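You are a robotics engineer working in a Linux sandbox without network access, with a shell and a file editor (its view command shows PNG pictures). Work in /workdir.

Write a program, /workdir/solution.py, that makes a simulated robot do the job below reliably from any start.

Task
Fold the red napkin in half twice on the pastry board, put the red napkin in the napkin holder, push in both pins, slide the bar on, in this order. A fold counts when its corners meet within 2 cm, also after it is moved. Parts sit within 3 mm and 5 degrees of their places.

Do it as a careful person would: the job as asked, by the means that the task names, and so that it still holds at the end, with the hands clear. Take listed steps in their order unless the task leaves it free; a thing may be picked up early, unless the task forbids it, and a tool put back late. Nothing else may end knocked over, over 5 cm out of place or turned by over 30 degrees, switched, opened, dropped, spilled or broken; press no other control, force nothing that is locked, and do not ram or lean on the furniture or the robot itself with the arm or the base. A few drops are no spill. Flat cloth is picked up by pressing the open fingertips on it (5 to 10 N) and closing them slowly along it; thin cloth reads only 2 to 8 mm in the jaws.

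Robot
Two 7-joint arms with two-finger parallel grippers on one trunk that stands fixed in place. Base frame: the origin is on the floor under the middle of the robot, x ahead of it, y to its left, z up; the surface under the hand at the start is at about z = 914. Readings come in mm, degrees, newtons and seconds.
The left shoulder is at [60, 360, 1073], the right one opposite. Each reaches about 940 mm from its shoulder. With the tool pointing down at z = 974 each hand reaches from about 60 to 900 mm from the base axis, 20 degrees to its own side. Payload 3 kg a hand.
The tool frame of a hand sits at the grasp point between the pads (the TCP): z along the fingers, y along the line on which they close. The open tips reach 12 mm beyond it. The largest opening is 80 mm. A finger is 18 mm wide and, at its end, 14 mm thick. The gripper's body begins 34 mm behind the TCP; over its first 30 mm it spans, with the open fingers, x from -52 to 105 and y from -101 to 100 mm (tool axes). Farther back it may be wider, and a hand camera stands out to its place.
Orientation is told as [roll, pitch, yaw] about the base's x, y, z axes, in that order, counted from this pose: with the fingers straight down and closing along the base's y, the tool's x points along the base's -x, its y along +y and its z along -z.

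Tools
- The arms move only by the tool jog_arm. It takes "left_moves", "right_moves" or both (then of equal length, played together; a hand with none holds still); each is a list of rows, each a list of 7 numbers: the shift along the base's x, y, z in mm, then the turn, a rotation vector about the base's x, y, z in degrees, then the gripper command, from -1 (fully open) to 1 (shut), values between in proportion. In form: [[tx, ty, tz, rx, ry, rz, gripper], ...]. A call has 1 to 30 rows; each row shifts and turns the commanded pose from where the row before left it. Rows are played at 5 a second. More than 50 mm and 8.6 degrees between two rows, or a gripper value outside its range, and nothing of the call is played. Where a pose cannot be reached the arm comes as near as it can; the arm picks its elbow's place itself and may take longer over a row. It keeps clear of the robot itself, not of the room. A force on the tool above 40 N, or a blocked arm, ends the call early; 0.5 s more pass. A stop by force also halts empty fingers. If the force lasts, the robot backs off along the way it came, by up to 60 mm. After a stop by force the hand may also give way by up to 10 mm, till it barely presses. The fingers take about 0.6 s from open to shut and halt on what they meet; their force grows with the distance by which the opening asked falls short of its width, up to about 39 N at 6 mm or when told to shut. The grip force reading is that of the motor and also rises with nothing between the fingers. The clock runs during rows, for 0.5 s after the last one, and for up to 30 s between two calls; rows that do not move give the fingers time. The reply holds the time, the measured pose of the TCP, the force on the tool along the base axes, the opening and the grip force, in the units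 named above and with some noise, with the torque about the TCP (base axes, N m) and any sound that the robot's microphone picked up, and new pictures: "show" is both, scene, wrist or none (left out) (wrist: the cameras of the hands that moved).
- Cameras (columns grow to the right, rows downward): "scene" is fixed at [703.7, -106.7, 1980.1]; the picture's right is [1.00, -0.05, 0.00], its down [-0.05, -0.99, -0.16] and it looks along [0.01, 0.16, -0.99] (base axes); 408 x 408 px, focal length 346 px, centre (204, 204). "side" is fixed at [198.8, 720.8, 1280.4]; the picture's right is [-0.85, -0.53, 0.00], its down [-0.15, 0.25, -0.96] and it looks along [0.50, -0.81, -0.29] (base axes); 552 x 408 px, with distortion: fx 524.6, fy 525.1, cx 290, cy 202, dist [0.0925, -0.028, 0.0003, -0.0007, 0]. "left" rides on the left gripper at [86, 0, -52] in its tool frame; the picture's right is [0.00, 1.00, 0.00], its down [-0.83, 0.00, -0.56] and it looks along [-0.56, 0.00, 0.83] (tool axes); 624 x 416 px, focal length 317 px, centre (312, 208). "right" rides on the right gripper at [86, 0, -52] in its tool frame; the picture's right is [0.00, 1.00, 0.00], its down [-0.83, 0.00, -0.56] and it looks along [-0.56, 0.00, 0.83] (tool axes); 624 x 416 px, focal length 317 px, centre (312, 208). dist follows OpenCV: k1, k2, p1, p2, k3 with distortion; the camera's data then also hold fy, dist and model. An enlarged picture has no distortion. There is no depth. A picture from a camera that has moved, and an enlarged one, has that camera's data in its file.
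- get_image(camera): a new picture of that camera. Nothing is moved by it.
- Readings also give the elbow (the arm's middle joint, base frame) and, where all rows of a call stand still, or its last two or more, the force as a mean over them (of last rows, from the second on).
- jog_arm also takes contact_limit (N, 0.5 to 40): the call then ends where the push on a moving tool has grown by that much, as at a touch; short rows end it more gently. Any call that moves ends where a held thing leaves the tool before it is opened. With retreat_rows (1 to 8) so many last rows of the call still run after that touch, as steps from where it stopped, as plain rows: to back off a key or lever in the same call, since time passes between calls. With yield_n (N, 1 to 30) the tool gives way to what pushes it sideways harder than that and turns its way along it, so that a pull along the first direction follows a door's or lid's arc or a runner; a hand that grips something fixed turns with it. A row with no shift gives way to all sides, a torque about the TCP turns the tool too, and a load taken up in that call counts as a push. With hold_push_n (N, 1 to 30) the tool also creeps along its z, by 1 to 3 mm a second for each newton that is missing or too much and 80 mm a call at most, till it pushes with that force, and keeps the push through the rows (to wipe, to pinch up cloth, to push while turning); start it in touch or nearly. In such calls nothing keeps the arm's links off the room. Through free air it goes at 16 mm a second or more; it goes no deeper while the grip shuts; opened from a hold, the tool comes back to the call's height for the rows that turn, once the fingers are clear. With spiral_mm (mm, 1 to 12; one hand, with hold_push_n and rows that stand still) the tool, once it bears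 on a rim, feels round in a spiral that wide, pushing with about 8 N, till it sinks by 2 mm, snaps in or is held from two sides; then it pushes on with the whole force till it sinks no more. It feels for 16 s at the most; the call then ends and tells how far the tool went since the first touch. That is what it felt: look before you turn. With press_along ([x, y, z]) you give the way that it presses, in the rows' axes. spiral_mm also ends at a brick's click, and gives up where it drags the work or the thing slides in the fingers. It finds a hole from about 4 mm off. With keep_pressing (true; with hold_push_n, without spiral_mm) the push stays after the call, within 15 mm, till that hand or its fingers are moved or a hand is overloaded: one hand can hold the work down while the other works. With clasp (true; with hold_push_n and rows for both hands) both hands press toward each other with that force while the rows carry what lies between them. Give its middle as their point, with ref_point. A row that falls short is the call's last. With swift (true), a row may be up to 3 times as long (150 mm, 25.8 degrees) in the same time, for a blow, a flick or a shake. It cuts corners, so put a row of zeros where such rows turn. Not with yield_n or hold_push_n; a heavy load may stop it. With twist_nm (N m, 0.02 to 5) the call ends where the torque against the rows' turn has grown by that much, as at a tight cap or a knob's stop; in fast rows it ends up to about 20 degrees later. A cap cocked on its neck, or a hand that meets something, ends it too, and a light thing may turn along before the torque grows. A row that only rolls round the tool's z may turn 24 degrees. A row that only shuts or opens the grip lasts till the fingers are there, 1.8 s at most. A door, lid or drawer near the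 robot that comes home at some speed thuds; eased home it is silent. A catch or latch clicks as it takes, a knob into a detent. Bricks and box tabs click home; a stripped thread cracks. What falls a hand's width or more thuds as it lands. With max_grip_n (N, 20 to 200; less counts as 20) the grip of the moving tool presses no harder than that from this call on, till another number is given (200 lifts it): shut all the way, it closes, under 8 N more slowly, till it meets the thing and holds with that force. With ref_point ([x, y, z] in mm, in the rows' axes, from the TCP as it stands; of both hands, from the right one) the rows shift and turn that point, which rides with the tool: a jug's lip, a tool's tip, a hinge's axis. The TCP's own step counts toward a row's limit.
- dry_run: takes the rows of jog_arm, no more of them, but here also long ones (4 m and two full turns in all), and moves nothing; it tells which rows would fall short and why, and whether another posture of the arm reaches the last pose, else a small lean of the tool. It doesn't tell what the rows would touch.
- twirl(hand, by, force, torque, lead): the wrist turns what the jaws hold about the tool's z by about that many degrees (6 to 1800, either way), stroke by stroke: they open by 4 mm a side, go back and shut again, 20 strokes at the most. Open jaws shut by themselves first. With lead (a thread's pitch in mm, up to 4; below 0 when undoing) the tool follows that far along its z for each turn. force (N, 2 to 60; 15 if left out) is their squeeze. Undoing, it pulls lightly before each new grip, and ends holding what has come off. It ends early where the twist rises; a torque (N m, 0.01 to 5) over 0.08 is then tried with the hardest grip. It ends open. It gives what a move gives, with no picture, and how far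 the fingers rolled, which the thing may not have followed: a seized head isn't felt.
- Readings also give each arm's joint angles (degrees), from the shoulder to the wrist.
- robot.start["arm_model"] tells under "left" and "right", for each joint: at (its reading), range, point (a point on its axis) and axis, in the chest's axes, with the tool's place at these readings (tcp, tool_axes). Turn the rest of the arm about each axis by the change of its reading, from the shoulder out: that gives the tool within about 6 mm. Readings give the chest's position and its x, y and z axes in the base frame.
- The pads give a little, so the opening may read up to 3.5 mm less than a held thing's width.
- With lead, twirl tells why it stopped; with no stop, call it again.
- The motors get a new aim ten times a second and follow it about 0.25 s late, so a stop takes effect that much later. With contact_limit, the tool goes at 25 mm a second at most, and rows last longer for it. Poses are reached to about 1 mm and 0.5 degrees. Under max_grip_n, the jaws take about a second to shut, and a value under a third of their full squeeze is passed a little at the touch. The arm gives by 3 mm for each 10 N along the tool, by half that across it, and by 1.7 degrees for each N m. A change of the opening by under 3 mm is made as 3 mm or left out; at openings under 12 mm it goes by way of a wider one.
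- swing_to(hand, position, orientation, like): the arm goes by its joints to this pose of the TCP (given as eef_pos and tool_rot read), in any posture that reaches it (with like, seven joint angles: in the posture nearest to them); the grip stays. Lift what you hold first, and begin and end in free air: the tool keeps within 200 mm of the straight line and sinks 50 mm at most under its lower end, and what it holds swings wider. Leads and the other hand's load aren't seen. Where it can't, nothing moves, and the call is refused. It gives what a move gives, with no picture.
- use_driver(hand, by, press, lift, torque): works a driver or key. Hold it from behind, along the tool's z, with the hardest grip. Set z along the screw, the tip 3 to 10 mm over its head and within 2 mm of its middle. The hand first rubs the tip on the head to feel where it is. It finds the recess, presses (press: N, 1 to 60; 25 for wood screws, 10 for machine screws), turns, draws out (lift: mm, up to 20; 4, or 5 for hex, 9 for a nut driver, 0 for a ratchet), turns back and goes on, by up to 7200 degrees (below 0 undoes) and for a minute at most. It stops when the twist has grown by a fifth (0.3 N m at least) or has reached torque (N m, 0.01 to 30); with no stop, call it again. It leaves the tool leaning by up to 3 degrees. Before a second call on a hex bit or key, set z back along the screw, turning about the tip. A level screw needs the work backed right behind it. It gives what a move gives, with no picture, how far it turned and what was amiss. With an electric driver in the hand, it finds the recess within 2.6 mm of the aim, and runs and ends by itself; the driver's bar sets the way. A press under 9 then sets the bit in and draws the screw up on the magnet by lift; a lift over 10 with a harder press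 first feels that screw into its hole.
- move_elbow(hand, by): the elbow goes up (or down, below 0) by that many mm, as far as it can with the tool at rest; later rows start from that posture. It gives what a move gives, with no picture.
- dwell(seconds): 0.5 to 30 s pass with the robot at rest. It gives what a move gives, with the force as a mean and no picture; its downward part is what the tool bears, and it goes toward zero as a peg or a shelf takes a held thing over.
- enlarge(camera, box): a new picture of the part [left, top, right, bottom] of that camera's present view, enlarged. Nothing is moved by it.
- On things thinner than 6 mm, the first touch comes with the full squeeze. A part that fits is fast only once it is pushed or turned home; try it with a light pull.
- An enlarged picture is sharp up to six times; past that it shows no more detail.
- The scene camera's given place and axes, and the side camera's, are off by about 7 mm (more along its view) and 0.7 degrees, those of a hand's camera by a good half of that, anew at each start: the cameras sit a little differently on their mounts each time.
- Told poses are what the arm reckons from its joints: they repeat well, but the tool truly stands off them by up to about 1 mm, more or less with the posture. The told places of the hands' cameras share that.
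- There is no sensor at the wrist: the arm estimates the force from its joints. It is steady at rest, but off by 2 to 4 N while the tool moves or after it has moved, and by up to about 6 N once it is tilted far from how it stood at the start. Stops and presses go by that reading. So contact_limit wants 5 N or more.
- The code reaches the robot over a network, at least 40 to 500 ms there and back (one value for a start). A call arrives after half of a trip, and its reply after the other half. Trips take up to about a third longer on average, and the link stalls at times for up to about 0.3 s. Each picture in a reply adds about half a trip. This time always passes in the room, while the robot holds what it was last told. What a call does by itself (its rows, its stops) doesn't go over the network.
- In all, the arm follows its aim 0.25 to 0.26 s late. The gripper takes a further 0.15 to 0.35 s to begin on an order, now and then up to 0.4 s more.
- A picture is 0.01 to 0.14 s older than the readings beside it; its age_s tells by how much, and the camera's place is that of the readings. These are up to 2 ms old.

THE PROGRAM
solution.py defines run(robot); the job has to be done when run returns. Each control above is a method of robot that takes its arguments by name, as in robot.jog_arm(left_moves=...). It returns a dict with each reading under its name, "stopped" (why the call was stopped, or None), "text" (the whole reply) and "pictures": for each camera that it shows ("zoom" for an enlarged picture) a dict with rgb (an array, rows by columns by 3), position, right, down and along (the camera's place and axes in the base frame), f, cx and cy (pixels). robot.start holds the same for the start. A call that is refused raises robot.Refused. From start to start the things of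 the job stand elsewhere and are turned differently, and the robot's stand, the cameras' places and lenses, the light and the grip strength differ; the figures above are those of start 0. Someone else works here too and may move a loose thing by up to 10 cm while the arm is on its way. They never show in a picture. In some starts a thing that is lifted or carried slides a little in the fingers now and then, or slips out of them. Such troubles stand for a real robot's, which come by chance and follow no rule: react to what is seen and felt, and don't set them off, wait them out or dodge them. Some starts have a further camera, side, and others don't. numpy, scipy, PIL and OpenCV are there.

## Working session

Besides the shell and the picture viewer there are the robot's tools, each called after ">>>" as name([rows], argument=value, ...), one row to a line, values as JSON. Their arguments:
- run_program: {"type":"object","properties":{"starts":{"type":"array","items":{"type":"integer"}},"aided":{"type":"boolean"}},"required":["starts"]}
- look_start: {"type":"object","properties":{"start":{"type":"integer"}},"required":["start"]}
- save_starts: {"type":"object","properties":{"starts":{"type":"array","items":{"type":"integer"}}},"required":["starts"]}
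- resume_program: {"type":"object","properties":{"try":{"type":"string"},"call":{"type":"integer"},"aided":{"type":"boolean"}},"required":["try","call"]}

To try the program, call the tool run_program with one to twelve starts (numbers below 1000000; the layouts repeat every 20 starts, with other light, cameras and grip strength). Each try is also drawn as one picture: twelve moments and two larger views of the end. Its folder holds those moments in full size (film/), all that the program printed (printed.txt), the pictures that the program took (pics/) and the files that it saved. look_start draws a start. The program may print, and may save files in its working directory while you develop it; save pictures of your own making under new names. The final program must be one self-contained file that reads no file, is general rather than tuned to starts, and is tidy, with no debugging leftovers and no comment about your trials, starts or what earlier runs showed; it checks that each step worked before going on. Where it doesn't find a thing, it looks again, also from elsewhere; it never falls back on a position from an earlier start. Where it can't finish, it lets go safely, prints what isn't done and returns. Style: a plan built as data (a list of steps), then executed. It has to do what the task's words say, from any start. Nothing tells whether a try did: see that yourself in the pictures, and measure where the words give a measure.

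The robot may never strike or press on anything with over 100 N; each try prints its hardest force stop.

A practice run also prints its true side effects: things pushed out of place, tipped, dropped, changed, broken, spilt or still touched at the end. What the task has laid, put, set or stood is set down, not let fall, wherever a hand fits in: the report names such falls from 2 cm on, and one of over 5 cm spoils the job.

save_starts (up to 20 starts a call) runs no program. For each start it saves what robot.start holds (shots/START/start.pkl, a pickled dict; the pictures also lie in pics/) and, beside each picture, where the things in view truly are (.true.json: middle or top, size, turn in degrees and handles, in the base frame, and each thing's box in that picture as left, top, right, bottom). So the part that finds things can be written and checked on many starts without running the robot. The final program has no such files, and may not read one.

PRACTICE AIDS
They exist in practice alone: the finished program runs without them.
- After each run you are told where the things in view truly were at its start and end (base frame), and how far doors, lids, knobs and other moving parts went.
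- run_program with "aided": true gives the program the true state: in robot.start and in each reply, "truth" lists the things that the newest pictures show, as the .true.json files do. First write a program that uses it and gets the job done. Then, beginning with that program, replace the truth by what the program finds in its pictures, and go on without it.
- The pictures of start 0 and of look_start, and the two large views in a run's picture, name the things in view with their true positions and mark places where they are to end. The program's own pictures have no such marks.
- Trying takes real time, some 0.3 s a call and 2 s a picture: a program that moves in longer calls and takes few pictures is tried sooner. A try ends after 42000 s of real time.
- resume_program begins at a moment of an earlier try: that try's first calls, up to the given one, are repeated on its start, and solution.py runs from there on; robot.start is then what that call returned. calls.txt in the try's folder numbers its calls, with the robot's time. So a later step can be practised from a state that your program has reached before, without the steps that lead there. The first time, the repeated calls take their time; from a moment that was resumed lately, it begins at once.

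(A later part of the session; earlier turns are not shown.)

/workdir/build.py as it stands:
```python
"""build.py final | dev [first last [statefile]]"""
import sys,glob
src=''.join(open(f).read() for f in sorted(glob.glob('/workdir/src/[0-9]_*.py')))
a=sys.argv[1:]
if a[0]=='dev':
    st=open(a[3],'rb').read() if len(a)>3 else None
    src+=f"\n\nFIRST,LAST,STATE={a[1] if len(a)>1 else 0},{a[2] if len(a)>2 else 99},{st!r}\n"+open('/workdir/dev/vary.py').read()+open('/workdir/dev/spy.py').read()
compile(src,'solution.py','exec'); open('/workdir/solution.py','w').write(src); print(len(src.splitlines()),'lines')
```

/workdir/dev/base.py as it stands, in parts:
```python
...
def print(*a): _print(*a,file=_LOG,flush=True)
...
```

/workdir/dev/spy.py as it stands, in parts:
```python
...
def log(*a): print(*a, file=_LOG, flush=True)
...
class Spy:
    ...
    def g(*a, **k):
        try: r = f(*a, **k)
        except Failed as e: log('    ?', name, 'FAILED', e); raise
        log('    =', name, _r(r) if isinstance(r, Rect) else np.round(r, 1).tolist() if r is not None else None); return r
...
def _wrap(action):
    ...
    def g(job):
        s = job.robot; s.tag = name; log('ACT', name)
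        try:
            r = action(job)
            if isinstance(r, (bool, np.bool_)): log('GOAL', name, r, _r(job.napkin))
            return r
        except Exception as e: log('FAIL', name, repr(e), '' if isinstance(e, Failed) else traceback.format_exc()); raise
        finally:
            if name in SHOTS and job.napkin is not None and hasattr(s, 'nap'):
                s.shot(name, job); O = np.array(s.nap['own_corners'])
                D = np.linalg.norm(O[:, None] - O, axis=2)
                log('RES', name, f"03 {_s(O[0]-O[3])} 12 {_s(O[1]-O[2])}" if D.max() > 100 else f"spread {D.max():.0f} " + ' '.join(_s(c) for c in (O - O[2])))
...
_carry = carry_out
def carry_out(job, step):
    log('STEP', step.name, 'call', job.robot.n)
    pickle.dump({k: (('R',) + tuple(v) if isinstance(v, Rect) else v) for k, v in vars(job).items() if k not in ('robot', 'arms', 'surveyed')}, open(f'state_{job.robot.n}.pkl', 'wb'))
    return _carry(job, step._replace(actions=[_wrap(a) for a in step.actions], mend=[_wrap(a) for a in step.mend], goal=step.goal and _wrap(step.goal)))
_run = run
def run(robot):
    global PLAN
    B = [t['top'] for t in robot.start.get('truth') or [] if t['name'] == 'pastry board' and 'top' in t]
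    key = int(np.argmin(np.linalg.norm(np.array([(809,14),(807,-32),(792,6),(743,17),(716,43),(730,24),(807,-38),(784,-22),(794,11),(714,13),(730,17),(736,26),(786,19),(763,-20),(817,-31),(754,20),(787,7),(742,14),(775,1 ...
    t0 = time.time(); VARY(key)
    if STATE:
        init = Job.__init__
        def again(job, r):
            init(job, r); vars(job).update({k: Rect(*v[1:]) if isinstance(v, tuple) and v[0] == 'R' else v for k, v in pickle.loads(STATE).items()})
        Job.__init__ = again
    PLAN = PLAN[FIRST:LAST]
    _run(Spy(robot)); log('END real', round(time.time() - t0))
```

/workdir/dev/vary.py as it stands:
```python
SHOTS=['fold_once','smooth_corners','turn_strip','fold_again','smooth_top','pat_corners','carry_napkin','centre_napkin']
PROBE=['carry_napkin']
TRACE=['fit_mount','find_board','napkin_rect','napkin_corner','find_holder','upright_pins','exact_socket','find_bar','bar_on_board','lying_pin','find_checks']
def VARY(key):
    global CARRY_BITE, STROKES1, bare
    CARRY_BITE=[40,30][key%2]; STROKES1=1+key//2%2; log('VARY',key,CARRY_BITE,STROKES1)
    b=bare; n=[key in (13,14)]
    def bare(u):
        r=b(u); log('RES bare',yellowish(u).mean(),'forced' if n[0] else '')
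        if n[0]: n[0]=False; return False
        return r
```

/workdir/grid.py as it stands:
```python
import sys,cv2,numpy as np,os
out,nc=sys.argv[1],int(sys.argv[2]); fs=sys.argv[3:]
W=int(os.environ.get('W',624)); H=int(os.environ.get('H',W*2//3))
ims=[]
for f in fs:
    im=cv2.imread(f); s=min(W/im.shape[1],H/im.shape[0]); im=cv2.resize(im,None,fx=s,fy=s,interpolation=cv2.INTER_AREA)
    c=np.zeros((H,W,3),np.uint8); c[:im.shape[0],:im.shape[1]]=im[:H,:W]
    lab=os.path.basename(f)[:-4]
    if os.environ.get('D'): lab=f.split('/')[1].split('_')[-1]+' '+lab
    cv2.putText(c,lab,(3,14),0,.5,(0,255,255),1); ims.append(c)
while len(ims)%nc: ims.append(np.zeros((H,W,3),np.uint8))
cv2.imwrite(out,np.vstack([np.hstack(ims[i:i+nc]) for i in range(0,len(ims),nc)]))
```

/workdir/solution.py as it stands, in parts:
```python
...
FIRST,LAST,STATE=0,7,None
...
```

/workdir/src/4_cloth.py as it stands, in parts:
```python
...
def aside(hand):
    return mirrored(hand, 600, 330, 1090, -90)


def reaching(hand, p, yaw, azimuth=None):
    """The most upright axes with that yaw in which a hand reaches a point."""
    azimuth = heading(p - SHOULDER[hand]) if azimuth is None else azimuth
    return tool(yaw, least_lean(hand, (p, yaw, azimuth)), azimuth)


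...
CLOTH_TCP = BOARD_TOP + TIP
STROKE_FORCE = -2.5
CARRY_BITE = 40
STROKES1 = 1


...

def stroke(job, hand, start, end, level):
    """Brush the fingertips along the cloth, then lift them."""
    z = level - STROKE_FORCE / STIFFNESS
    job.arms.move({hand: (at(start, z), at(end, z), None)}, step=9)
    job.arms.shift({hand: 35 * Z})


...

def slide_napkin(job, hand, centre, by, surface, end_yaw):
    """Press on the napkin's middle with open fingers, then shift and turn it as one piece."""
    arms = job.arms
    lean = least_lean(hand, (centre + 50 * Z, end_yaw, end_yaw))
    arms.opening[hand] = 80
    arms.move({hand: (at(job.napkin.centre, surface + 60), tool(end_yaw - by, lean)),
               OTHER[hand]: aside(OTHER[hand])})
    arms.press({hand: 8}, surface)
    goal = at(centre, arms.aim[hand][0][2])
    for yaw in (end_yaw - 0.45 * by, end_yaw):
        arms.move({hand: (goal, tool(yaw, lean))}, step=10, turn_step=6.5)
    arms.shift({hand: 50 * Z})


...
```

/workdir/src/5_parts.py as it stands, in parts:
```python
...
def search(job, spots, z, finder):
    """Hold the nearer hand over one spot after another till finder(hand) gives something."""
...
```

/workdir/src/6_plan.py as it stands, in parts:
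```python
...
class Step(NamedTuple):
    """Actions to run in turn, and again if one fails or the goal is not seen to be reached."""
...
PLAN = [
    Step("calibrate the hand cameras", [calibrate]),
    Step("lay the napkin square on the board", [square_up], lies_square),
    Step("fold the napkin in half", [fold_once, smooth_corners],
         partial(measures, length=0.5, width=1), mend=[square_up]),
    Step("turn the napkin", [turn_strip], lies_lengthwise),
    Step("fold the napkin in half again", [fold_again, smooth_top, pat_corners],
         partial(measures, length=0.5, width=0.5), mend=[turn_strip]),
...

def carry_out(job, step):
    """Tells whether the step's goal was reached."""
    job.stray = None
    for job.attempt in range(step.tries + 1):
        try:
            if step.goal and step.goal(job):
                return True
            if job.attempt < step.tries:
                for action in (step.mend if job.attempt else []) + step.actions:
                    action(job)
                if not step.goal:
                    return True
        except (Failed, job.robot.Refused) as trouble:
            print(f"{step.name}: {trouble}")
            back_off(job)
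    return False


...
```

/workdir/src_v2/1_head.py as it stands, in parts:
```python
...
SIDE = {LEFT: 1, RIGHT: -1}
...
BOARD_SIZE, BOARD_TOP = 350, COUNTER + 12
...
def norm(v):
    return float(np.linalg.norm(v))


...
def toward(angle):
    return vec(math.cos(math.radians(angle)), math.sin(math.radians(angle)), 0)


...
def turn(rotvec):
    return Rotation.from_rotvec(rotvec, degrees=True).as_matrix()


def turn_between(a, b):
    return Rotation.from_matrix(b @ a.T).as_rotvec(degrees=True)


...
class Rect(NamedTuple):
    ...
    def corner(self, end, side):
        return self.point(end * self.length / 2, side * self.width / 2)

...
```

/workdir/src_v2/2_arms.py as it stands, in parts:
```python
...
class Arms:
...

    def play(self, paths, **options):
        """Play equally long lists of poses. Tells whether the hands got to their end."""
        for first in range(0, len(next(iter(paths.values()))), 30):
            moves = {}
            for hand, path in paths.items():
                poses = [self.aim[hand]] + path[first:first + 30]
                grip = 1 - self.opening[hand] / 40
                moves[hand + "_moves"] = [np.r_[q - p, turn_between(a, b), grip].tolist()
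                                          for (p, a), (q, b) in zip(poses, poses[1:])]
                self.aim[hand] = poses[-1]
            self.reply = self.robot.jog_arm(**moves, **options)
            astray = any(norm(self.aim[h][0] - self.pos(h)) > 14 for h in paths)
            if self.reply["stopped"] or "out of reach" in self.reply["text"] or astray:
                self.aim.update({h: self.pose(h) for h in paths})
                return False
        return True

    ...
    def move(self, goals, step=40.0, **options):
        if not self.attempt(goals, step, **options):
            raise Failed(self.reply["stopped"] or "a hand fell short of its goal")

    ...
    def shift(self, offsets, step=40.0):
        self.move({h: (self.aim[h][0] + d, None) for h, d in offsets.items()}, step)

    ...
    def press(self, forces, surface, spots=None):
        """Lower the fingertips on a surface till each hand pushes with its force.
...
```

View /workdir/v/g.png

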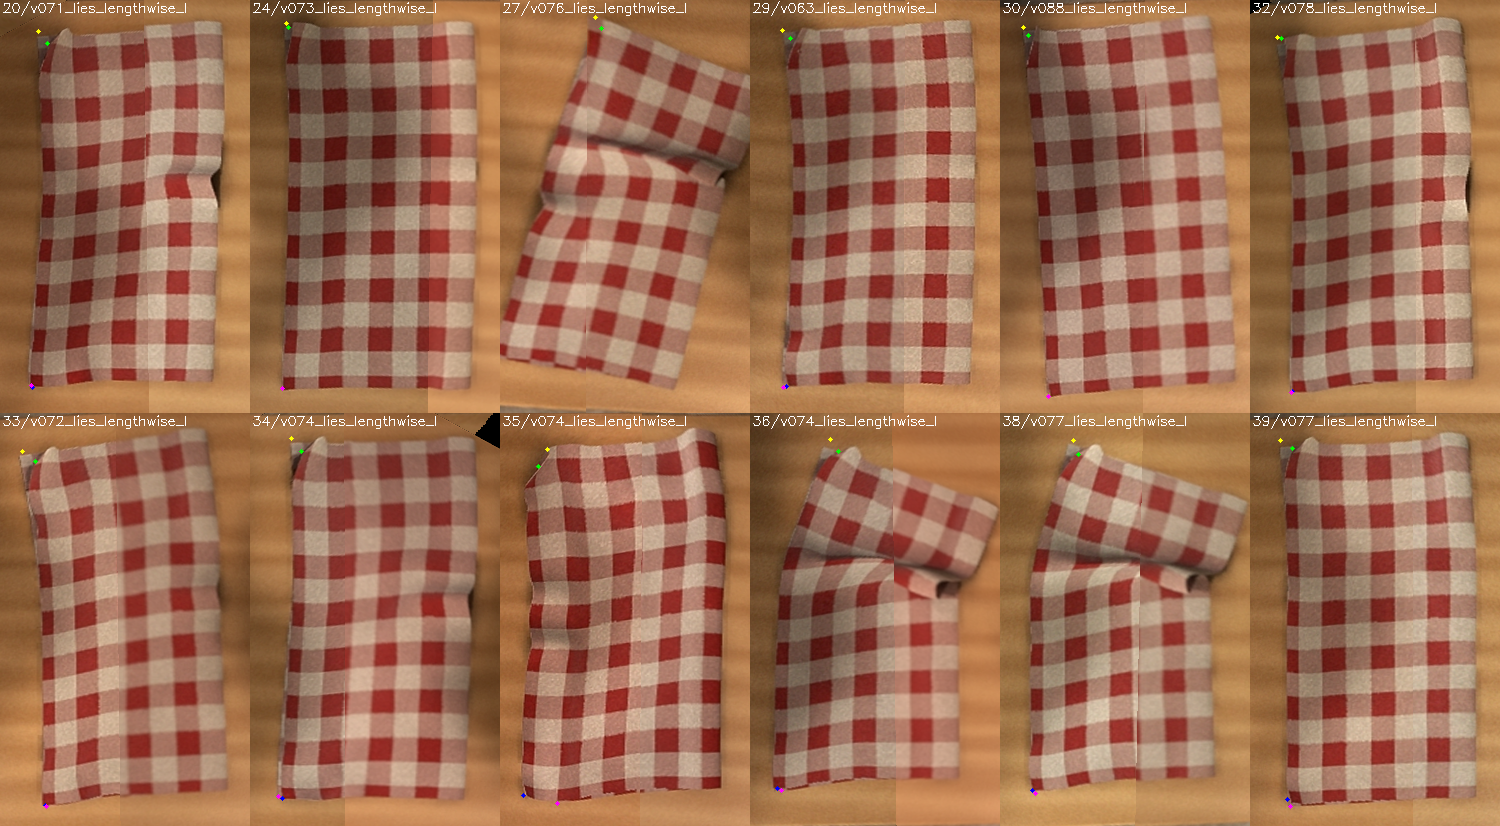

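View /workdir/v/h.png

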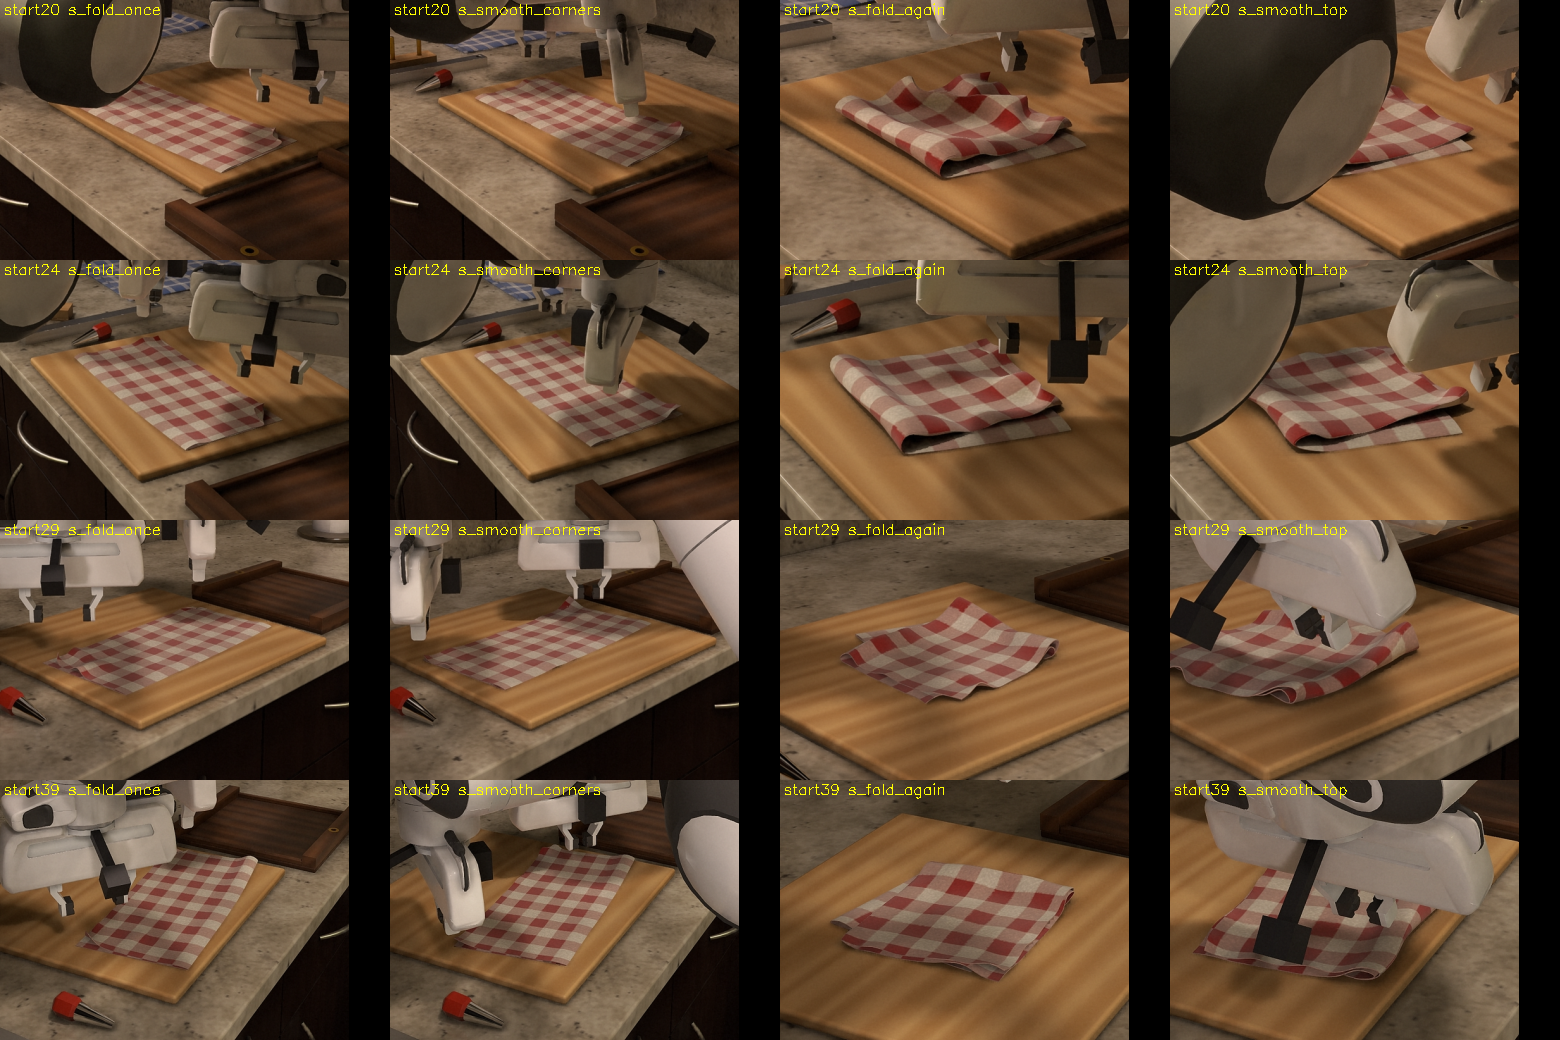

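```bash
cd /workdir && for s in 24 29 39; do echo == $s; sed -n '/RES bare/,/RES smooth_top/p' runs/016_start$s/log.txt | sed -e 's/ F[-0-9.,]* g/ g/g' -e 's/t=[0-9./]* //' | grep -v -E "view v|pastry|holder|brass|bar |block|stopper" | cut -c1-130 | sed -n '2,38p' | awk '/g[0-9]\.[0-9] \| r.* g[0-9]\.[0-9]/{f=1} f'; done
```

```text
== 24
  #98 | l 492,104.8,995 r0,-20,-101 g2.3 | r 491.2,-18.3,994.8 r-0,-20,100 g1.6  
  #99 | l 607.9,108.4,1048.9 r-0,-20,-79 g2.3 | r 605.5,-15.3,1047.6 r-0,-20,78 g1.6  
      T red napkin 607,112,1060 744,119,939 749,122,927 607,110,1048 top 1060.0 open 0.3
    = napkin_corner [755.9, 123.4, 928.0]
    = napkin_corner [743.2, -26.5, 928.0]
  #102 | l 680.8,119.7,990.1 r-0,-20,-72 g2.3 | r 675,-3.4,988.7 r-0,-20,67 g1.6  
      T red napkin 679,124,1001 751,117,939 755,120,927 680,121,990 top 1001.0 open 0.28
    = napkin_corner [763.9, 123.7, 928.0]
    = napkin_corner [739.2, -27.4, 928.0]
  #105 | l 725.4,119.4,952.9 r0,-20,-70 g2.3 | r 715.3,-3.5,951.7 r0,-20,60 g1.6  
  #106 | l 725.3,119.9,952 r0,-20,-70 g50.3 | r 715,-3.4,951.7 r0,-20,60 g49.9  
  #107 | l 733.9,128.6,1002.7 r0,-20,-70 g50.3 | r 722.6,-14.9,1001.3 r0,-20,60 g49.9  
      T red napkin 760,137,933 759,117,928 761,118,927 744,133,932 top 946.0 open 0.28
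RES fold_again spread 23 -1,19,6 -2,-1,1 0,0,0 -17,15,5
ACT smooth_top
  #109 | l 654.8,94.6,984.3 r-0,-21,-95 g16.4 | r 626.5,-9.1,982.1 r-0,-21,86 g16.0  
  #110 | l 654.3,81.6,950.1 r0,-21,-95 g16.4 | r 628,3.8,949.2 r-0,-21,85 g16.0  
  #111 | l 654.4,81.9,943 r0,-21,-95 g16.4 | r 628.3,3.3,942.3 r-0,-21,85 g16.0  
  #112 | l 654.4,81.9,942.8 r0,-21,-95 g16.4 | r 628.5,3.4,942 r-0,-21,85 g16.4  
  #113 | l 654.4,81.9,942.8 r0,-21,-95 g16.4  
  #114 | l 690.3,149.9,943.1 r0,-21,-95 g16.4  
  #115 | l 689.4,149.9,978.2 r0,-21,-95 g16.4  
  #116 | l 684.3,76.4,947.2 r0,-21,-95 g16.4  
  #117 | l 776.4,134.4,943 r0,-21,-95 g16.4  
  #118 | l 776.3,135,977.4 r-0,-21,-95 g16.4  
== 29
  #88 | l 493.1,61.8,995.6 r-0,-20,-100 g2.4 | r 491.7,-31.3,995.2 r-0,-20,100 g2.1  
  #89 | l 607.7,63.6,1049.2 r0,-20,-80 g2.4 | r 606.3,-28.9,1048.1 r0,-20,78 g2.1  
      T red napkin 607,70,1061 724,101,946 733,109,927 608,63,1049 top 1061.0 open 0.27
    = napkin_corner [742.1, 106.5, 928.0]
      T red napkin 607,70,1061 724,101,946 733,109,927 608,62,1048 top 1061.0 open 0.28
    = napkin_corner [738.6, -40.5, 928.0]
  #92 | l 668.7,87.1,990.9 r0,-20,-70 g2.4 | r 667.2,-5.3,990.2 r0,-20,68 g2.4  
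      T red napkin 667,93,1003 732,103,944 740,107,927 669,86,991 top 1003.0 open 0.26
    = napkin_corner [747.4, 108.4, 928.0]
    = napkin_corner [734.6, -39.4, 928.0]
  #95 | l 711.5,88.5,953.8 r0,-20,-68 g2.4 | r 707.8,-3.5,952 r-0,-20,62 g2.4  
  #96 | l 711.2,88.9,952.3 r0,-20,-68 g49.7 | r 707.5,-3.5,952.1 r-0,-20,62 g50.0  
  #97 | l 720,98.3,1002.6 r0,-20,-68 g49.7 | r 714.9,-14.7,1002.3 r-0,-20,62 g50.0  
      T red napkin 754,113,927 745,104,938 750,104,927 734,87,935 top 960.0 open 0.27
RES fold_again spread 34 4,9,0 -5,0,11 0,0,0 -16,-17,8
ACT smooth_top
  #99 | l 642.6,77.3,983.2 r0,-21,-93 g15.7 | r 618.6,-27.4,982.5 r-0,-21,87 g16.1  
  #100 | l 642.6,64.6,950.5 r-0,-21,-93 g15.7 | r 619.2,-15,949.5 r0,-21,87 g16.1  
  #101 | l 641.7,64.8,943.5 r-0,-21,-93 g15.7 | r 619.4,-15,941.9 r0,-21,87 g16.1  
  #102 | l 642,64.8,943.4 r0,-21,-93 g15.7 | r 619.3,-15.1,941.8 r-0,-21,87 g16.1  
  #103 | l 642,64.8,943.4 r0,-21,-93 g15.7 | r 619.5,-15,941.8 r-0,-21,87 g15.7  
  #104 | l 675.5,133,943.9 r-0,-21,-92 g15.7  
  #105 | l 675.2,133.2,978.8 r0,-21,-92 g15.7  
  #106 | l 671.5,59.9,947.9 r-0,-21,-93 g15.7  
== 39
  #105 | l 501.8,70.8,994.4 r0,-20,-99 g2.0 | r 505.9,-52.2,994.1 r0,-20,101 g1.4  
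  #106 | l 617.2,79.1,1048.1 r0,-20,-78 g2.0 | r 620.5,-43.6,1047.5 r-0,-20,81 g1.4  
      T red napkin 615,85,1056 746,94,928 753,104,927 618,73,1039 top 1056.0 open 0.28
    = napkin_corner [755.5, 103.8, 928.0]
    = napkin_corner [757.6, -44.2, 928.0]
  #109 | l 682.6,95.5,990.2 r0,-20,-68 g2.0 | r 685.5,-27,989.9 r0,-20,71 g1.4  
      T red napkin 680,102,998 746,94,928 753,104,927 685,90,980 top 998.0 open 0.26
    = napkin_corner [752.4, 106.4, 928.0]
      T red napkin 680,102,998 746,94,928 753,104,927 685,90,981 top 998.0 open 0.26
    = napkin_corner [757.6, -44.2, 928.0]
  #112 | l 721.1,98.6,952 r0,-20,-64 g2.0 | r 725.1,-23.9,951.6 r0,-20,67 g1.4  
  #113 | l 721,98.9,951.8 r0,-20,-63 g49.8 | r 725.2,-24,951.2 r0,-20,67 g49.6  
  #114 | l 728.7,109.6,1002.8 r0,-20,-63 g49.8 | r 733.4,-33.5,1001.1 r0,-20,67 g49.6  
      T red napkin 746,124,927 747,94,927 754,103,927 732,106,939 top 947.0 open 0.27
RES fold_again spread 30 -8,21,0 -7,-9,0 0,0,0 -22,3,12
ACT smooth_top
  #116 | l 654.2,65,983.4 r0,-21,-88 g15.8 | r 637.9,-39.6,981.7 r0,-21,92 g15.6  
  #117 | l 654.8,53.3,949.6 r0,-21,-88 g15.8 | r 638.3,-27.3,948.8 r0,-21,92 g15.6  
  #118 | l 654.7,53.7,943.5 r0,-21,-88 g16.0 | r 638.8,-27.6,943.3 r0,-21,92 g15.6  
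  #119 | l 654.7,53.7,943.3 r0,-21,-88 g16.0 | r 638.7,-27.6,943.4 r0,-21,92 g15.6  
  #120 | r 638.5,-27.7,943.2 r-0,-21,92 g15.6  
  #121 | l 682.9,124.3,943.3 r0,-21,-88 g15.8  
```

```bash
cd /workdir && python3 -c "import mujoco" 2>&1 | tail -1; cat > dev/tab.py <<'E'
import re,glob,sys,numpy as np
np.set_printoptions(precision=0,suppress=True,linewidth=220)
def f(v): return ','.join(f'{x:.0f}' for x in v)
def nap(l): return np.array([[float(x) for x in c.split(',')] for c in l.split()[3:7]])
def hands(l): return {h:np.array([float(x) for x in p.split(',')]) for h,p in re.findall(r'\| ([lr]) ([-0-9.,]+)',l)}
act,(ia,ib),(ja,jb)=sys.argv[2],*{'fold_again':((0,3),(2,2)),'fold_once':((0,1),(3,2))}[sys.argv[2]]
for d in sorted(glob.glob(sys.argv[1])):
    t=open(d+'/log.txt').read()
    for seg in re.findall(r'ACT '+act+r'\n(.*?)RES '+act,t,re.S):
        if 'FAIL ' in seg: continue
        L=seg.splitlines(); rel=[i for i,l in enumerate(L) if len(re.findall(r' g(49|50)\.\d',l))==2]
        if not rel: continue
        i=rel[-2] if len(rel)>1 else rel[-1]; H=hands(L[i]); C=[eval(l.split('napkin_corner')[1]) for l in L[:i] if '= napkin_corner' in l][-2:]
        N=[nap(l) for l in L if 'T red napkin' in l]; k=max(j for j in range(i) if 'T red napkin' in L[j]); M=nap(L[k]); Hm=[hands(l) for l in L[:k] if len(hands(l))==2][-1]
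        E=N[-1]; hb='l' if act=='fold_again' else 'r'
        print(d[5:].replace('_start','/'),'gap',f"{np.linalg.norm(H['l']-H['r']):.0f}",'| held',f(M[ia]-Hm['l']),' ',f(M[ib]-Hm[hb]),'| meas-true',f((C[0]-M[ja])[:2]),f((C[1]-M[jb])[:2]),'| moved',f((E[ja]-M[ja])[:2]),'| hand-tgt',f((H['l']-E[ja])[:2]),f((H['r']-E[jb])[:2]),'| fell',f((E[ia]-H['l'])[:2]),' ',f((E[ib]-H[hb])[:2]))
E
python3 dev/tab.py 'runs/01[456]*' fold_again; python3 dev/tab.py 'runs/01[56]*' fold_once
```

```text
014/21 gap 105 | held -1,4,5   3,-7,-11 | meas-true 3,2 23,-145 | moved 1,0 | hand-tgt -28,-23 -16,-128 | fell 24,20   12,-3
014/24 gap 95 | held -4,6,6   0,-4,-4 | meas-true 7,2 14,-146 | moved 0,0 | hand-tgt -24,-24 -23,-119 | fell 26,21   18,11
014/27 gap 102 | held 1,-1,5   -101,-60,-37 | meas-true -5,2 -5,-146 | moved 1,1 | hand-tgt -40,-20 -43,-121 | fell 35,18   -116,-60
014/37 gap 96 | held 0,-0,9   4,-8,-10 | meas-true -1,3 23,-143 | moved 4,3 | hand-tgt -31,-27 -26,-123 | fell 37,19   23,-0
015/22 gap 99 | held 0,1,8   2,-6,-12 | meas-true 0,1 15,-146 | moved 1,2 | hand-tgt -30,-26 -26,-125 | fell 33,16   11,-7
015/25 gap 94 | held -3,8,8   1,-4,-12 | meas-true 5,-1 7,-148 | moved 1,1 | hand-tgt -29,-27 -31,-121 | fell 26,23   10,1
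015/26 gap 104 | held 0,-3,-4   1,-5,-12 | meas-true 3,2 -6,-144 | moved 0,2 | hand-tgt -34,-21 -37,-124 | fell 27,8   9,1
015/28 gap 116 | held 1,-0,8   2,-4,-12 | meas-true 2,1 13,-146 | moved 5,0 | hand-tgt -36,-15 -29,-132 | fell 32,18   12,7
016/20 gap 97 | held 4,-15,7   1,-7,-13 | meas-true 3,3 7,-145 | moved 6,-3 | hand-tgt -35,-14 -34,-111 | fell 47,10   -10,-0
016/24 gap 124 | held -2,4,11   -1,1,-0 | meas-true 9,4 -16,-147 | moved 6,-2 | hand-tgt -36,2 -46,-121 | fell 35,17   19,13
016/29 gap 92 | held -2,6,12   0,-1,0 | meas-true 7,1 -5,-146 | moved 10,-3 | hand-tgt -39,-15 -42,-108 | fell 43,24   23,-2
016/30 gap 101 | held -1,2,9   0,-4,-5 | meas-true 8,1 4,-146 | moved 1,0 | hand-tgt -28,-16 -26,-117 | fell 28,21   14,6
016/32 gap 95 | held 1,-3,12   2,-4,-12 | meas-true 7,1 16,-144 | moved 3,1 | hand-tgt -26,-20 -22,-115 | fell 28,18   10,4
016/33 gap 115 | held -6,10,8   -1,0,-2 | meas-true 0,5 -4,-146 | moved 4,1 | hand-tgt -38,-7 -37,-122 | fell 20,23   12,13
016/34 gap 107 | held -11,11,18   -0,1,-15 | meas-true 2,3 -8,-143 | moved 6,2 | hand-tgt -39,-11 -42,-118 | fell 26,35   2,14
016/39 gap 123 | held -3,6,8   2,-6,-9 | meas-true -1,2 5,-148 | moved 1,-1 | hand-tgt -33,-4 -29,-127 | fell 25,25   11,7
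015/22 gap 260 | held -0,-0,-13   2,2,-8 | meas-true 0,2 -2,-1 | moved 10,2 | hand-tgt -39,-20 -36,17 | fell 19,10   10,-4
015/23 gap 248 | held 3,-3,-13   0,0,-12 | meas-true -2,1 -1,0 | moved 4,1 | hand-tgt -34,-27 -34,22 | fell 16,10   5,-7
015/25 gap 260 | held 1,-1,-13   -0,1,-9 | meas-true 0,-0 -3,-3 | moved -4,1 | hand-tgt -25,-21 -34,15 | fell 12,-7   12,-6
015/26 gap 261 | held 0,-0,3   1,2,-12 | meas-true 0,0 -3,-2 | moved -2,2 | hand-tgt -28,-21 -50,12 | fell 21,16   15,8
015/28 gap 263 | held 2,-2,-13   4,7,-14 | meas-true -3,1 -2,-1 | moved 1,3 | hand-tgt -33,-20 -33,14 | fell 18,12   14,11
015/31 gap 260 | held -5,6,0   -0,0,-13 | meas-true 1,-1 -2,-3 | moved -1,-3 | hand-tgt -25,-21 -36,11 | fell 20,7   6,-6
016/20 gap 263 | held -2,1,0   0,1,-13 | meas-true -2,1 1,-1 | moved -1,1 | hand-tgt -29,-20 -27,14 | fell 19,16   5,5
016/24 gap 261 | held 1,-2,-14   2,3,-12 | meas-true -1,1 -2,-1 | moved -1,-1 | hand-tgt -30,-16 -26,20 | fell 21,5   -4,2
016/27 gap 259 | held -2,5,3   2,4,-14 | meas-true -0,-1 -4,-3 | moved -1,-4 | hand-tgt -26,-18 -54,16 | fell 26,10   13,5
016/29 gap 247 | held 1,-2,-14   0,2,-13 | meas-true -1,-0 -1,-2 | moved 0,4 | hand-tgt -29,-30 -26,20 | fell 17,14   -2,2
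016/30 gap 261 | held 1,-2,-14   -2,-2,-14 | meas-true -0,1 -1,-1 | moved 0,0 | hand-tgt -28,-19 -26,18 | fell 19,3   3,-1
016/32 gap 259 | held -2,3,0   -1,-1,-13 | meas-true -1,-0 -2,-2 | moved 0,5 | hand-tgt -26,-29 -28,9 | fell 16,18   6,2
016/33 gap 262 | held 0,0,-13   1,1,-13 | meas-true 2,-0 -2,-5 | moved 0,-1 | hand-tgt -23,-23 -31,10 | fell 14,13   11,-1
016/34 gap 261 | held 1,-0,-13   1,1,-8 | meas-true -2,1 -1,0 | moved 0,0 | hand-tgt -31,-16 -24,19 | fell 18,12   2,-1
016/35 gap 262 | held 1,-2,-12   2,4,-13 | meas-true 0,-1 -3,-3 | moved 2,-1 | hand-tgt -30,-21 -34,16 | fell 26,-1   3,6
016/36 gap 262 | held -2,2,1   0,1,-12 | meas-true -1,2 -2,-3 | moved -2,-1 | hand-tgt -25,-20 -32,14 | fell 22,12   9,-8
016/38 gap 262 | held 3,-3,-13   1,2,-7 | meas-true -1,3 -2,0 | moved -2,0 | hand-tgt -27,-17 -28,18 | fell 21,9   8,-5
016/39 gap 264 | held 0,-0,-14   1,3,-12 | meas-true -1,-1 -4,-5 | moved 8,-6 | hand-tgt -35,-16 -33,15 | fell 29,0   10,-6
```

```bash
cd /workdir && cat > dev/tab2.py <<'E'
import re,glob,sys,numpy as np
def f(v): return ','.join(f'{x:.0f}' for x in v)
def nap(l): return np.array([[float(x) for x in c.split(',')] for c in l.split()[3:7]])
def hands(l): return {h:np.array([float(x) for x in p.split(',')]) for h,p in re.findall(r'\| ([lr]) ([-0-9.,]+)',l)}
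for d in sorted(glob.glob(sys.argv[1])):
    t=open(d+'/log.txt').read()
    m=re.search(r'ACT fold_again\n(.*?)RES fold_again',t,re.S)
    if not m or 'FAIL ' in m.group(1): continue
    H={};out=[];g=99
    for l in m.group(1).splitlines():
        H.update(hands(l)); q=re.search(r'\| l [^|]* g([0-9.]+)',l)
        if q: g=float(q.group(1))
        if 'T red napkin' in l and g<5:
            N=nap(l); s=f"{(N[0]-H['l'])[2]:.0f}/{(N[3]-H['l'])[2]:.0f}"
            out.append(s)
    print(d[5:],' '.join(out),re.search(r'RES turn_strip (.*)',t).group(1),'|',re.search(r'RES smooth_top (.*)',t).group(1))
E
python3 dev/tab2.py 'runs/01[456]*'; D=1 W=390 python3 grid.py v/g.png 4 $(for s in 015_start25 016_start24 016_start29 016_start20; do ls runs/$s/v*fold_again_l.png | tail -4 | head -2;  ls runs/$s/v*fold_again_r.png | head -1; ls runs/$s/v*fold_again_l.png | tail -1; done)
```

```text
014_start21 4/-12 4/-12 4/-11 5/-11 03 3,3,4 12 -5,-11,1 | spread 20 4,2,9 -6,-13,0 0,0,0 -1,-8,15
014_start24 7/-4 7/-3 6/-5 6/-4 03 5,-1,3 12 -1,-11,8 | spread 11 7,-2,2 3,-11,0 0,0,0 1,-4,5
014_start27 6/-18 6/-108 5/-108 5/-34 5/-37 03 -4,-6,0 12 -9,-5,9 | 03 129,35,-20 12 -10,-1,6
014_start37 9/-11 9/-11 9/-11 9/-10 03 6,-1,5 12 -1,-17,14 | spread 15 5,-3,6 2,-10,3 0,0,0 -1,-8,13
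015_start22 7/-14 8/-12 8/-13 7/-13 8/-12 03 1,-5,5 12 -9,-14,2 | spread 22 5,-12,7 -6,-5,3 0,0,0 -3,-17,14
015_start25 10/-12 8/-12 7/-13 7/-13 8/-12 8/-12 03 4,0,8 12 -2,-11,8 | spread 15 2,-2,6 1,-6,4 0,0,0 -3,-6,13
015_start26 -5/-13 -5/-12 -5/-12 -6/-13 -4/-12 03 -1,-2,0 12 -13,-3,9 | spread 20 1,-6,12 -6,-1,1 0,0,0 -12,-4,15
015_start28 8/-13 10/-11 9/-12 8/-12 03 -3,-6,6 12 -12,-4,14 | spread 17 3,-1,4 -2,-1,3 0,0,0 -10,-4,13
016_start20 2/-13 7/-13 7/-13 8/-12 7/-13 03 -2,-1,0 12 -10,-7,4 | spread 34 16,8,5 -14,-8,0 0,0,0 -9,13,14
016_start24 12/0 11/-1 11/-1 11/-0 03 0,0,4 12 -3,-2,11 | spread 27 3,18,0 0,-1,1 0,0,0 -15,22,1
016_start29 13/-1 12/0 11/-1 12/-0 12/-1 12/0 03 1,-2,6 12 -7,-6,17 | spread 50 20,34,0 -1,0,0 0,0,0 -5,50,1
016_start30 10/-6 9/-6 9/-6 10/-5 9/-5 9/-5 03 0,0,4 12 -6,-4,14 | spread 15 2,6,3 -2,0,2 0,0,0 -13,4,5
016_start32 10/-13 12/-12 12/-12 12/-12 12/-12 03 1,-1,1 12 -1,-3,7 | spread 16 5,4,10 0,-2,1 0,0,0 -3,-3,15
016_start39 10/-11 9/-9 8/-9 8/-10 8/-9 03 6,2,8 12 -6,-10,1 | spread 42 1,27,0 -8,-14,0 0,0,0 -9,26,4
```

View /workdir/v/g.png

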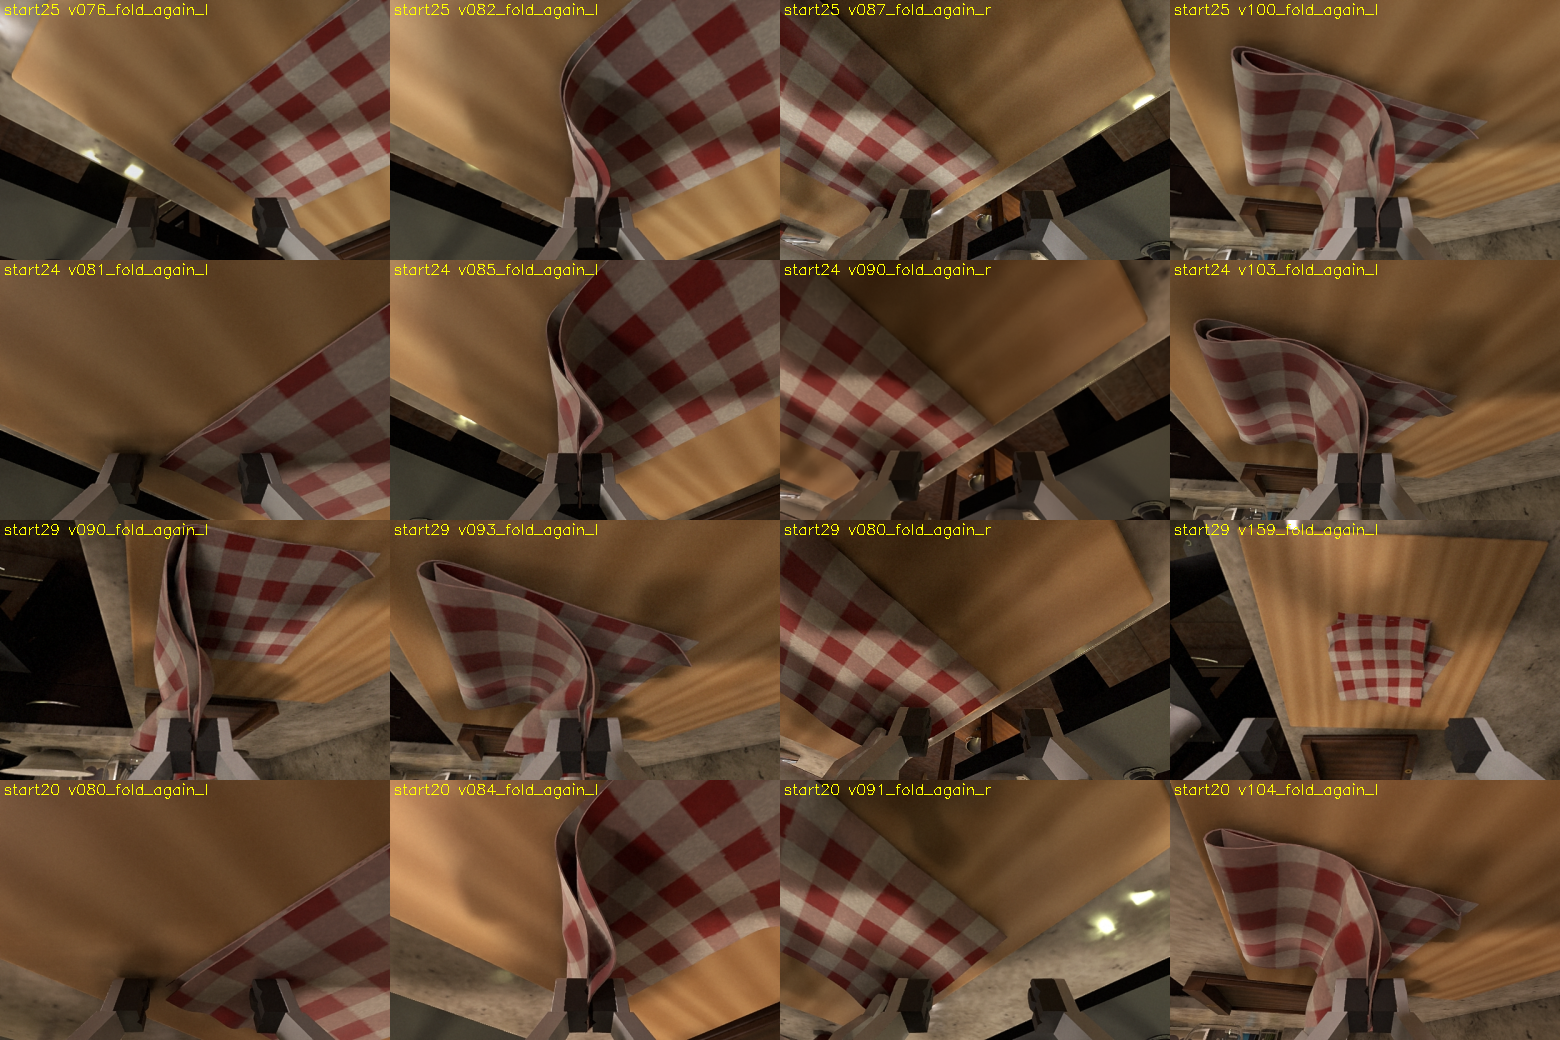

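```bash
cd /workdir && cat > dev/ed.py <<'E'
def sub(p,a,b):
    s=open(p).read(); assert s.count(a)==1,(p,a,s.count(a)); open(p,'w').write(s.replace(a,b))
def cut(p,a,b,new):
    s=open(p).read(); i=s.index(a); j=s.index(b,i+1); open(p,'w').write(s[:i]+new+s[j:])
H,A,V,C,P,L,S=['/workdir/'+x for x in ('src/1_head.py','src/2_arms.py','src/3_vision.py','src/4_cloth.py','src/5_parts.py','src/6_plan.py','dev/spy.py')]
E
python3 - <<'E'
exec(open('dev/ed.py').read())
cut(A,"    def play(","            self.reply = self.robot",'''    def play(self, paths, open_to=None, **options):
        """Play equally long lists of poses. Tells whether the hands got to their end.

        With open_to, the jaws open evenly on the way.
        """
        count = len(next(iter(paths.values())))
        grips = {h: 1 - np.linspace(self.opening[h], open_to or self.opening[h], count + 1)[1:] / 40
                 for h in paths}
        self.opening.update({h: open_to or self.opening[h] for h in paths})
        for first in range(0, count, 30):
            moves = {}
            for hand, path in paths.items():
                poses = [self.aim[hand]] + path[first:first + 30]
                moves[hand + "_moves"] = [
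                    np.r_[q - p, turn_between(a, b), grip].tolist()
                    for (p, a), (q, b), grip in zip(poses, poses[1:], grips[hand][first:])]
                self.aim[hand] = poses[-1]
''')
cut(C,"def stroke(","def slide_napkin(",'''def comb(job, hands, layers):
    """Flatten far corners: one fingertip holds the cloth while the other slides out over it."""
    arms, napkin, begin = job.arms, job.napkin, 13
    out = {h: toward(napkin.yaw + 45 * SIDE[h]) for h in hands}
    goals = {h: aside(h) for h in HANDS}
    for hand in hands:
        spot = napkin.corner(1, SIDE[hand]) - 70 * out[hand] + 50 * Z
        yaw = napkin.yaw - 45 * SIDE[hand]
        roll = turn(COMB_ROLL * np.cross(out[hand], Z))
        goals[hand] = spot, roll @ reaching(hand, spot + 36 * out[hand], yaw, yaw)
        arms.opening[hand] = begin
    arms.move(goals)
    arms.press(dict.fromkeys(hands, 7), BOARD_TOP + layers)
    arms.move({h: (arms.aim[h][0] + (80 - begin) / 2 * out[h], None) for h in hands}, 3, open_to=80)
    arms.shift(dict.fromkeys(hands, 40 * Z))


def smooth_corners(job):
    comb(job, HANDS, 1)


def smooth_top(job):
    for hand in HANDS:
        comb(job, [hand], 3)


''')
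sub(C,"STROKE_FORCE = -2.5\nCARRY_BITE = 40\nSTROKES1 = 1\n","CARRY_BITE = 40\nCOMB_ROLL = 2\n")
sub(L,", pat_corners","")
sub(S,"    PLAN = PLAN[FIRST:LAST]\n","    PLAN = globals().get('TEST') or PLAN[FIRST:LAST]\n")
sub(S,"s = job.robot; s.tag = name; log('ACT', name)","s = job.robot; s.tag = name; log('ACT', name); _save(job)")
sub(S,"""def carry_out(job, step):
    log('STEP', step.name, 'call', job.robot.n)
    pickle.dump(""","""def _save(job):
    pickle.dump(""")
sub(S,"    return _carry(job","def carry_out(job, step):\n    log('STEP', step.name, 'call', job.robot.n)\n    return _carry(job")
open('dev/vary0.py','w').write('''SHOTS=['fold_once','smooth_corners','turn_strip','fold_again','smooth_top','carry_napkin','centre_napkin']
PROBE=[]
TRACE=['fit_mount','find_board','napkin_rect','napkin_corner','find_holder','upright_pins','exact_socket','find_bar','bar_on_board','lying_pin','find_checks']
def VARY(key): pass
''')
open('dev/vary.py','w').write(open('dev/vary0.py').read()+'''
TEST=[Step("x",[survey,smooth_corners,survey,turn_strip,survey],tries=1)]
''')
E
grep -B6 "RES fold_once" runs/016_start36/log.txt | cut -c1-100; ls runs/016_start36/ | grep state; grep -h PROBE runs/016_start{24,30,32}/log.txt
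```

```text
    view v043_fold_once_r
    = napkin_corner [803.5, -136.8, 928.0]
  #44 t=51.3/20 | l 727.8,135.4,947 r0,0,-36 F-1.5,0.1,-0.7 g1.9 | r 780.4,-121,946.7 r-0,0,54 F1.6,
  #45 t=52.9/12 | l 728,135.8,946.3 r0,0,-35 F0.4,-1.2,-0.5 g50.2 | r 780.2,-121.2,946.5 r0,0,54 F2.
  #46 t=54.2/3 | l 735.2,146.8,996.4 r0,0,-35 F-0.7,-0.5,-2 g50.2 | r 790.5,-129.7,996.2 r0,0,54 F2,
      T red napkin 750,148,928 789,-129,939 812,-135,927 753,156,927 top 939.0 open 0.52
RES fold_once 03 -3,-8,1 12 -23,6,12
state_0.pkl
state_12.pkl
state_24.pkl
state_64.pkl
PROBE 4.7 1,20,0 0,-1,1 0,0,0 -16,24,0
PROBE 4.3 2,20,0 0,-1,1 0,0,0 -15,25,1
PROBE 4.3 1,19,0 1,-2,0 0,0,0 -15,22,1
PROBE 69.8 1,19,0 1,-2,0 0,0,0 -15,22,1
PROBE 6.6 1,6,5 -3,0,3 0,0,0 -14,2,6
PROBE 3.6 4,0,6 -2,-1,5 0,0,0 -11,-2,7
PROBE 3.6 4,-2,6 -2,-2,5 0,0,0 -11,-2,8
PROBE 69.7 4,-1,5 -2,-1,5 0,0,0 -11,-2,7
PROBE 3.8 5,3,11 0,-2,1 0,0,0 -4,-5,13
PROBE 3.8 6,2,11 1,-2,1 0,0,0 -3,-6,13
PROBE 3.8 6,-2,11 0,-3,1 0,0,0 -4,-7,14
PROBE 69.7 6,-1,11 0,-2,1 0,0,0 -4,-7,14
```

```bash
cd /workdir && sed -n '45,48p' runs/016_start36/calls.txt | cut -c1-100; python3 build.py dev 0 99 runs/016_start36/state_24.pkl
```

```text
45 52.9 s jog_arm
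46 54.2 s jog_arm
47 54.3 s enlarge
48 57.2 s jog_arm
1445 lines
```

>>> resume_program(try="016_start36", call=46, aided=true)

```text
start 36: the program ran to its end; ended at 86 s after 24 calls; force stops 0; side effects: none; picture: runs/017_start36/film.png
truly, at the start (base frame, mm): red napkin middle [745.0, 10.0, 927.0], its own corners [[586.0, 139.0, 915.0], [609.0, -141.0, 927.0], [905.0, -123.0, 927.0], [879.0, 169.0, 927.0]], 97% lying open; pastry board top [787.0, 7.0, 926.0], turned -89.0 degrees; napkin holder top [690.0, -300.0, 922.0], turned 0.0 degrees; weight bar middle [672.0, 322.0, 923.0], turned 6.0 degrees; brass pin middle [706.0, 423.0, 946.0], turned -108.0 degrees; brass pin middle [754.0, 407.0, 946.0], turned -108.0 degrees; bottle stopper middle [661.0, 253.0, 924.0], turned -174.0 degrees; napkin holder middle [690.0, -300.0, 927.0], turned 0.0 degrees; pin block middle [730.0, 415.0, 924.0], turned -18.0 degrees; pastry board middle [787.0, 7.0, 920.0], turned -89.0 degrees; cutlery drawer middle [736.0, -255.0, 786.0], slid to 0.0 (shut 0.0, open 380.0); towel drawer middle [737.0, 172.0, 787.0], slid to 0.0 (shut 0.0, open 380.0)
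truly, at the end (base frame, mm): red napkin middle [789.0, 12.0, 927.0], its own corners [[649.0, 84.0, 928.0], [935.0, 71.0, 935.0], [936.0, 81.0, 927.0], [643.0, 87.0, 927.0]], 51% lying open; pastry board top [787.0, 7.0, 926.0], turned -89.0 degrees; napkin holder top [690.0, -300.0, 922.0], turned 0.0 degrees; weight bar middle [672.0, 322.0, 923.0], turned 6.0 degrees; brass pin middle [706.0, 423.0, 946.0], turned -108.0 degrees; brass pin middle [754.0, 407.0, 946.0], turned -108.0 degrees; bottle stopper middle [661.0, 253.0, 924.0], turned -174.0 degrees; pastry board middle [787.0, 7.0, 920.0], turned -89.0 degrees; napkin holder middle [690.0, -300.0, 927.0], turned 0.0 degrees; towel drawer middle [737.0, 172.0, 787.0], slid to 0.0 (shut 0.0, open 380.0); pin block middle [730.0, 415.0, 924.0], turned -18.0 degrees; cutlery drawer middle [736.0, -255.0, 786.0], slid to 0.0 (shut 0.0, open 380.0)
truly, parts that move: cutlery drawer slides from 0 (shut) to 380 (open) mm: 0 at the start, 0 to 0 on the way, 0 at the end; towel drawer slides from 0 (shut) to 380 (open) mm: 0 at the start, 0 to 0 on the way, 0 at the end; wrap drawer slides from 0 (shut) to 380 (open) mm: 0 at the start, 0 to 0 on the way, 0 at the end
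Done.
```

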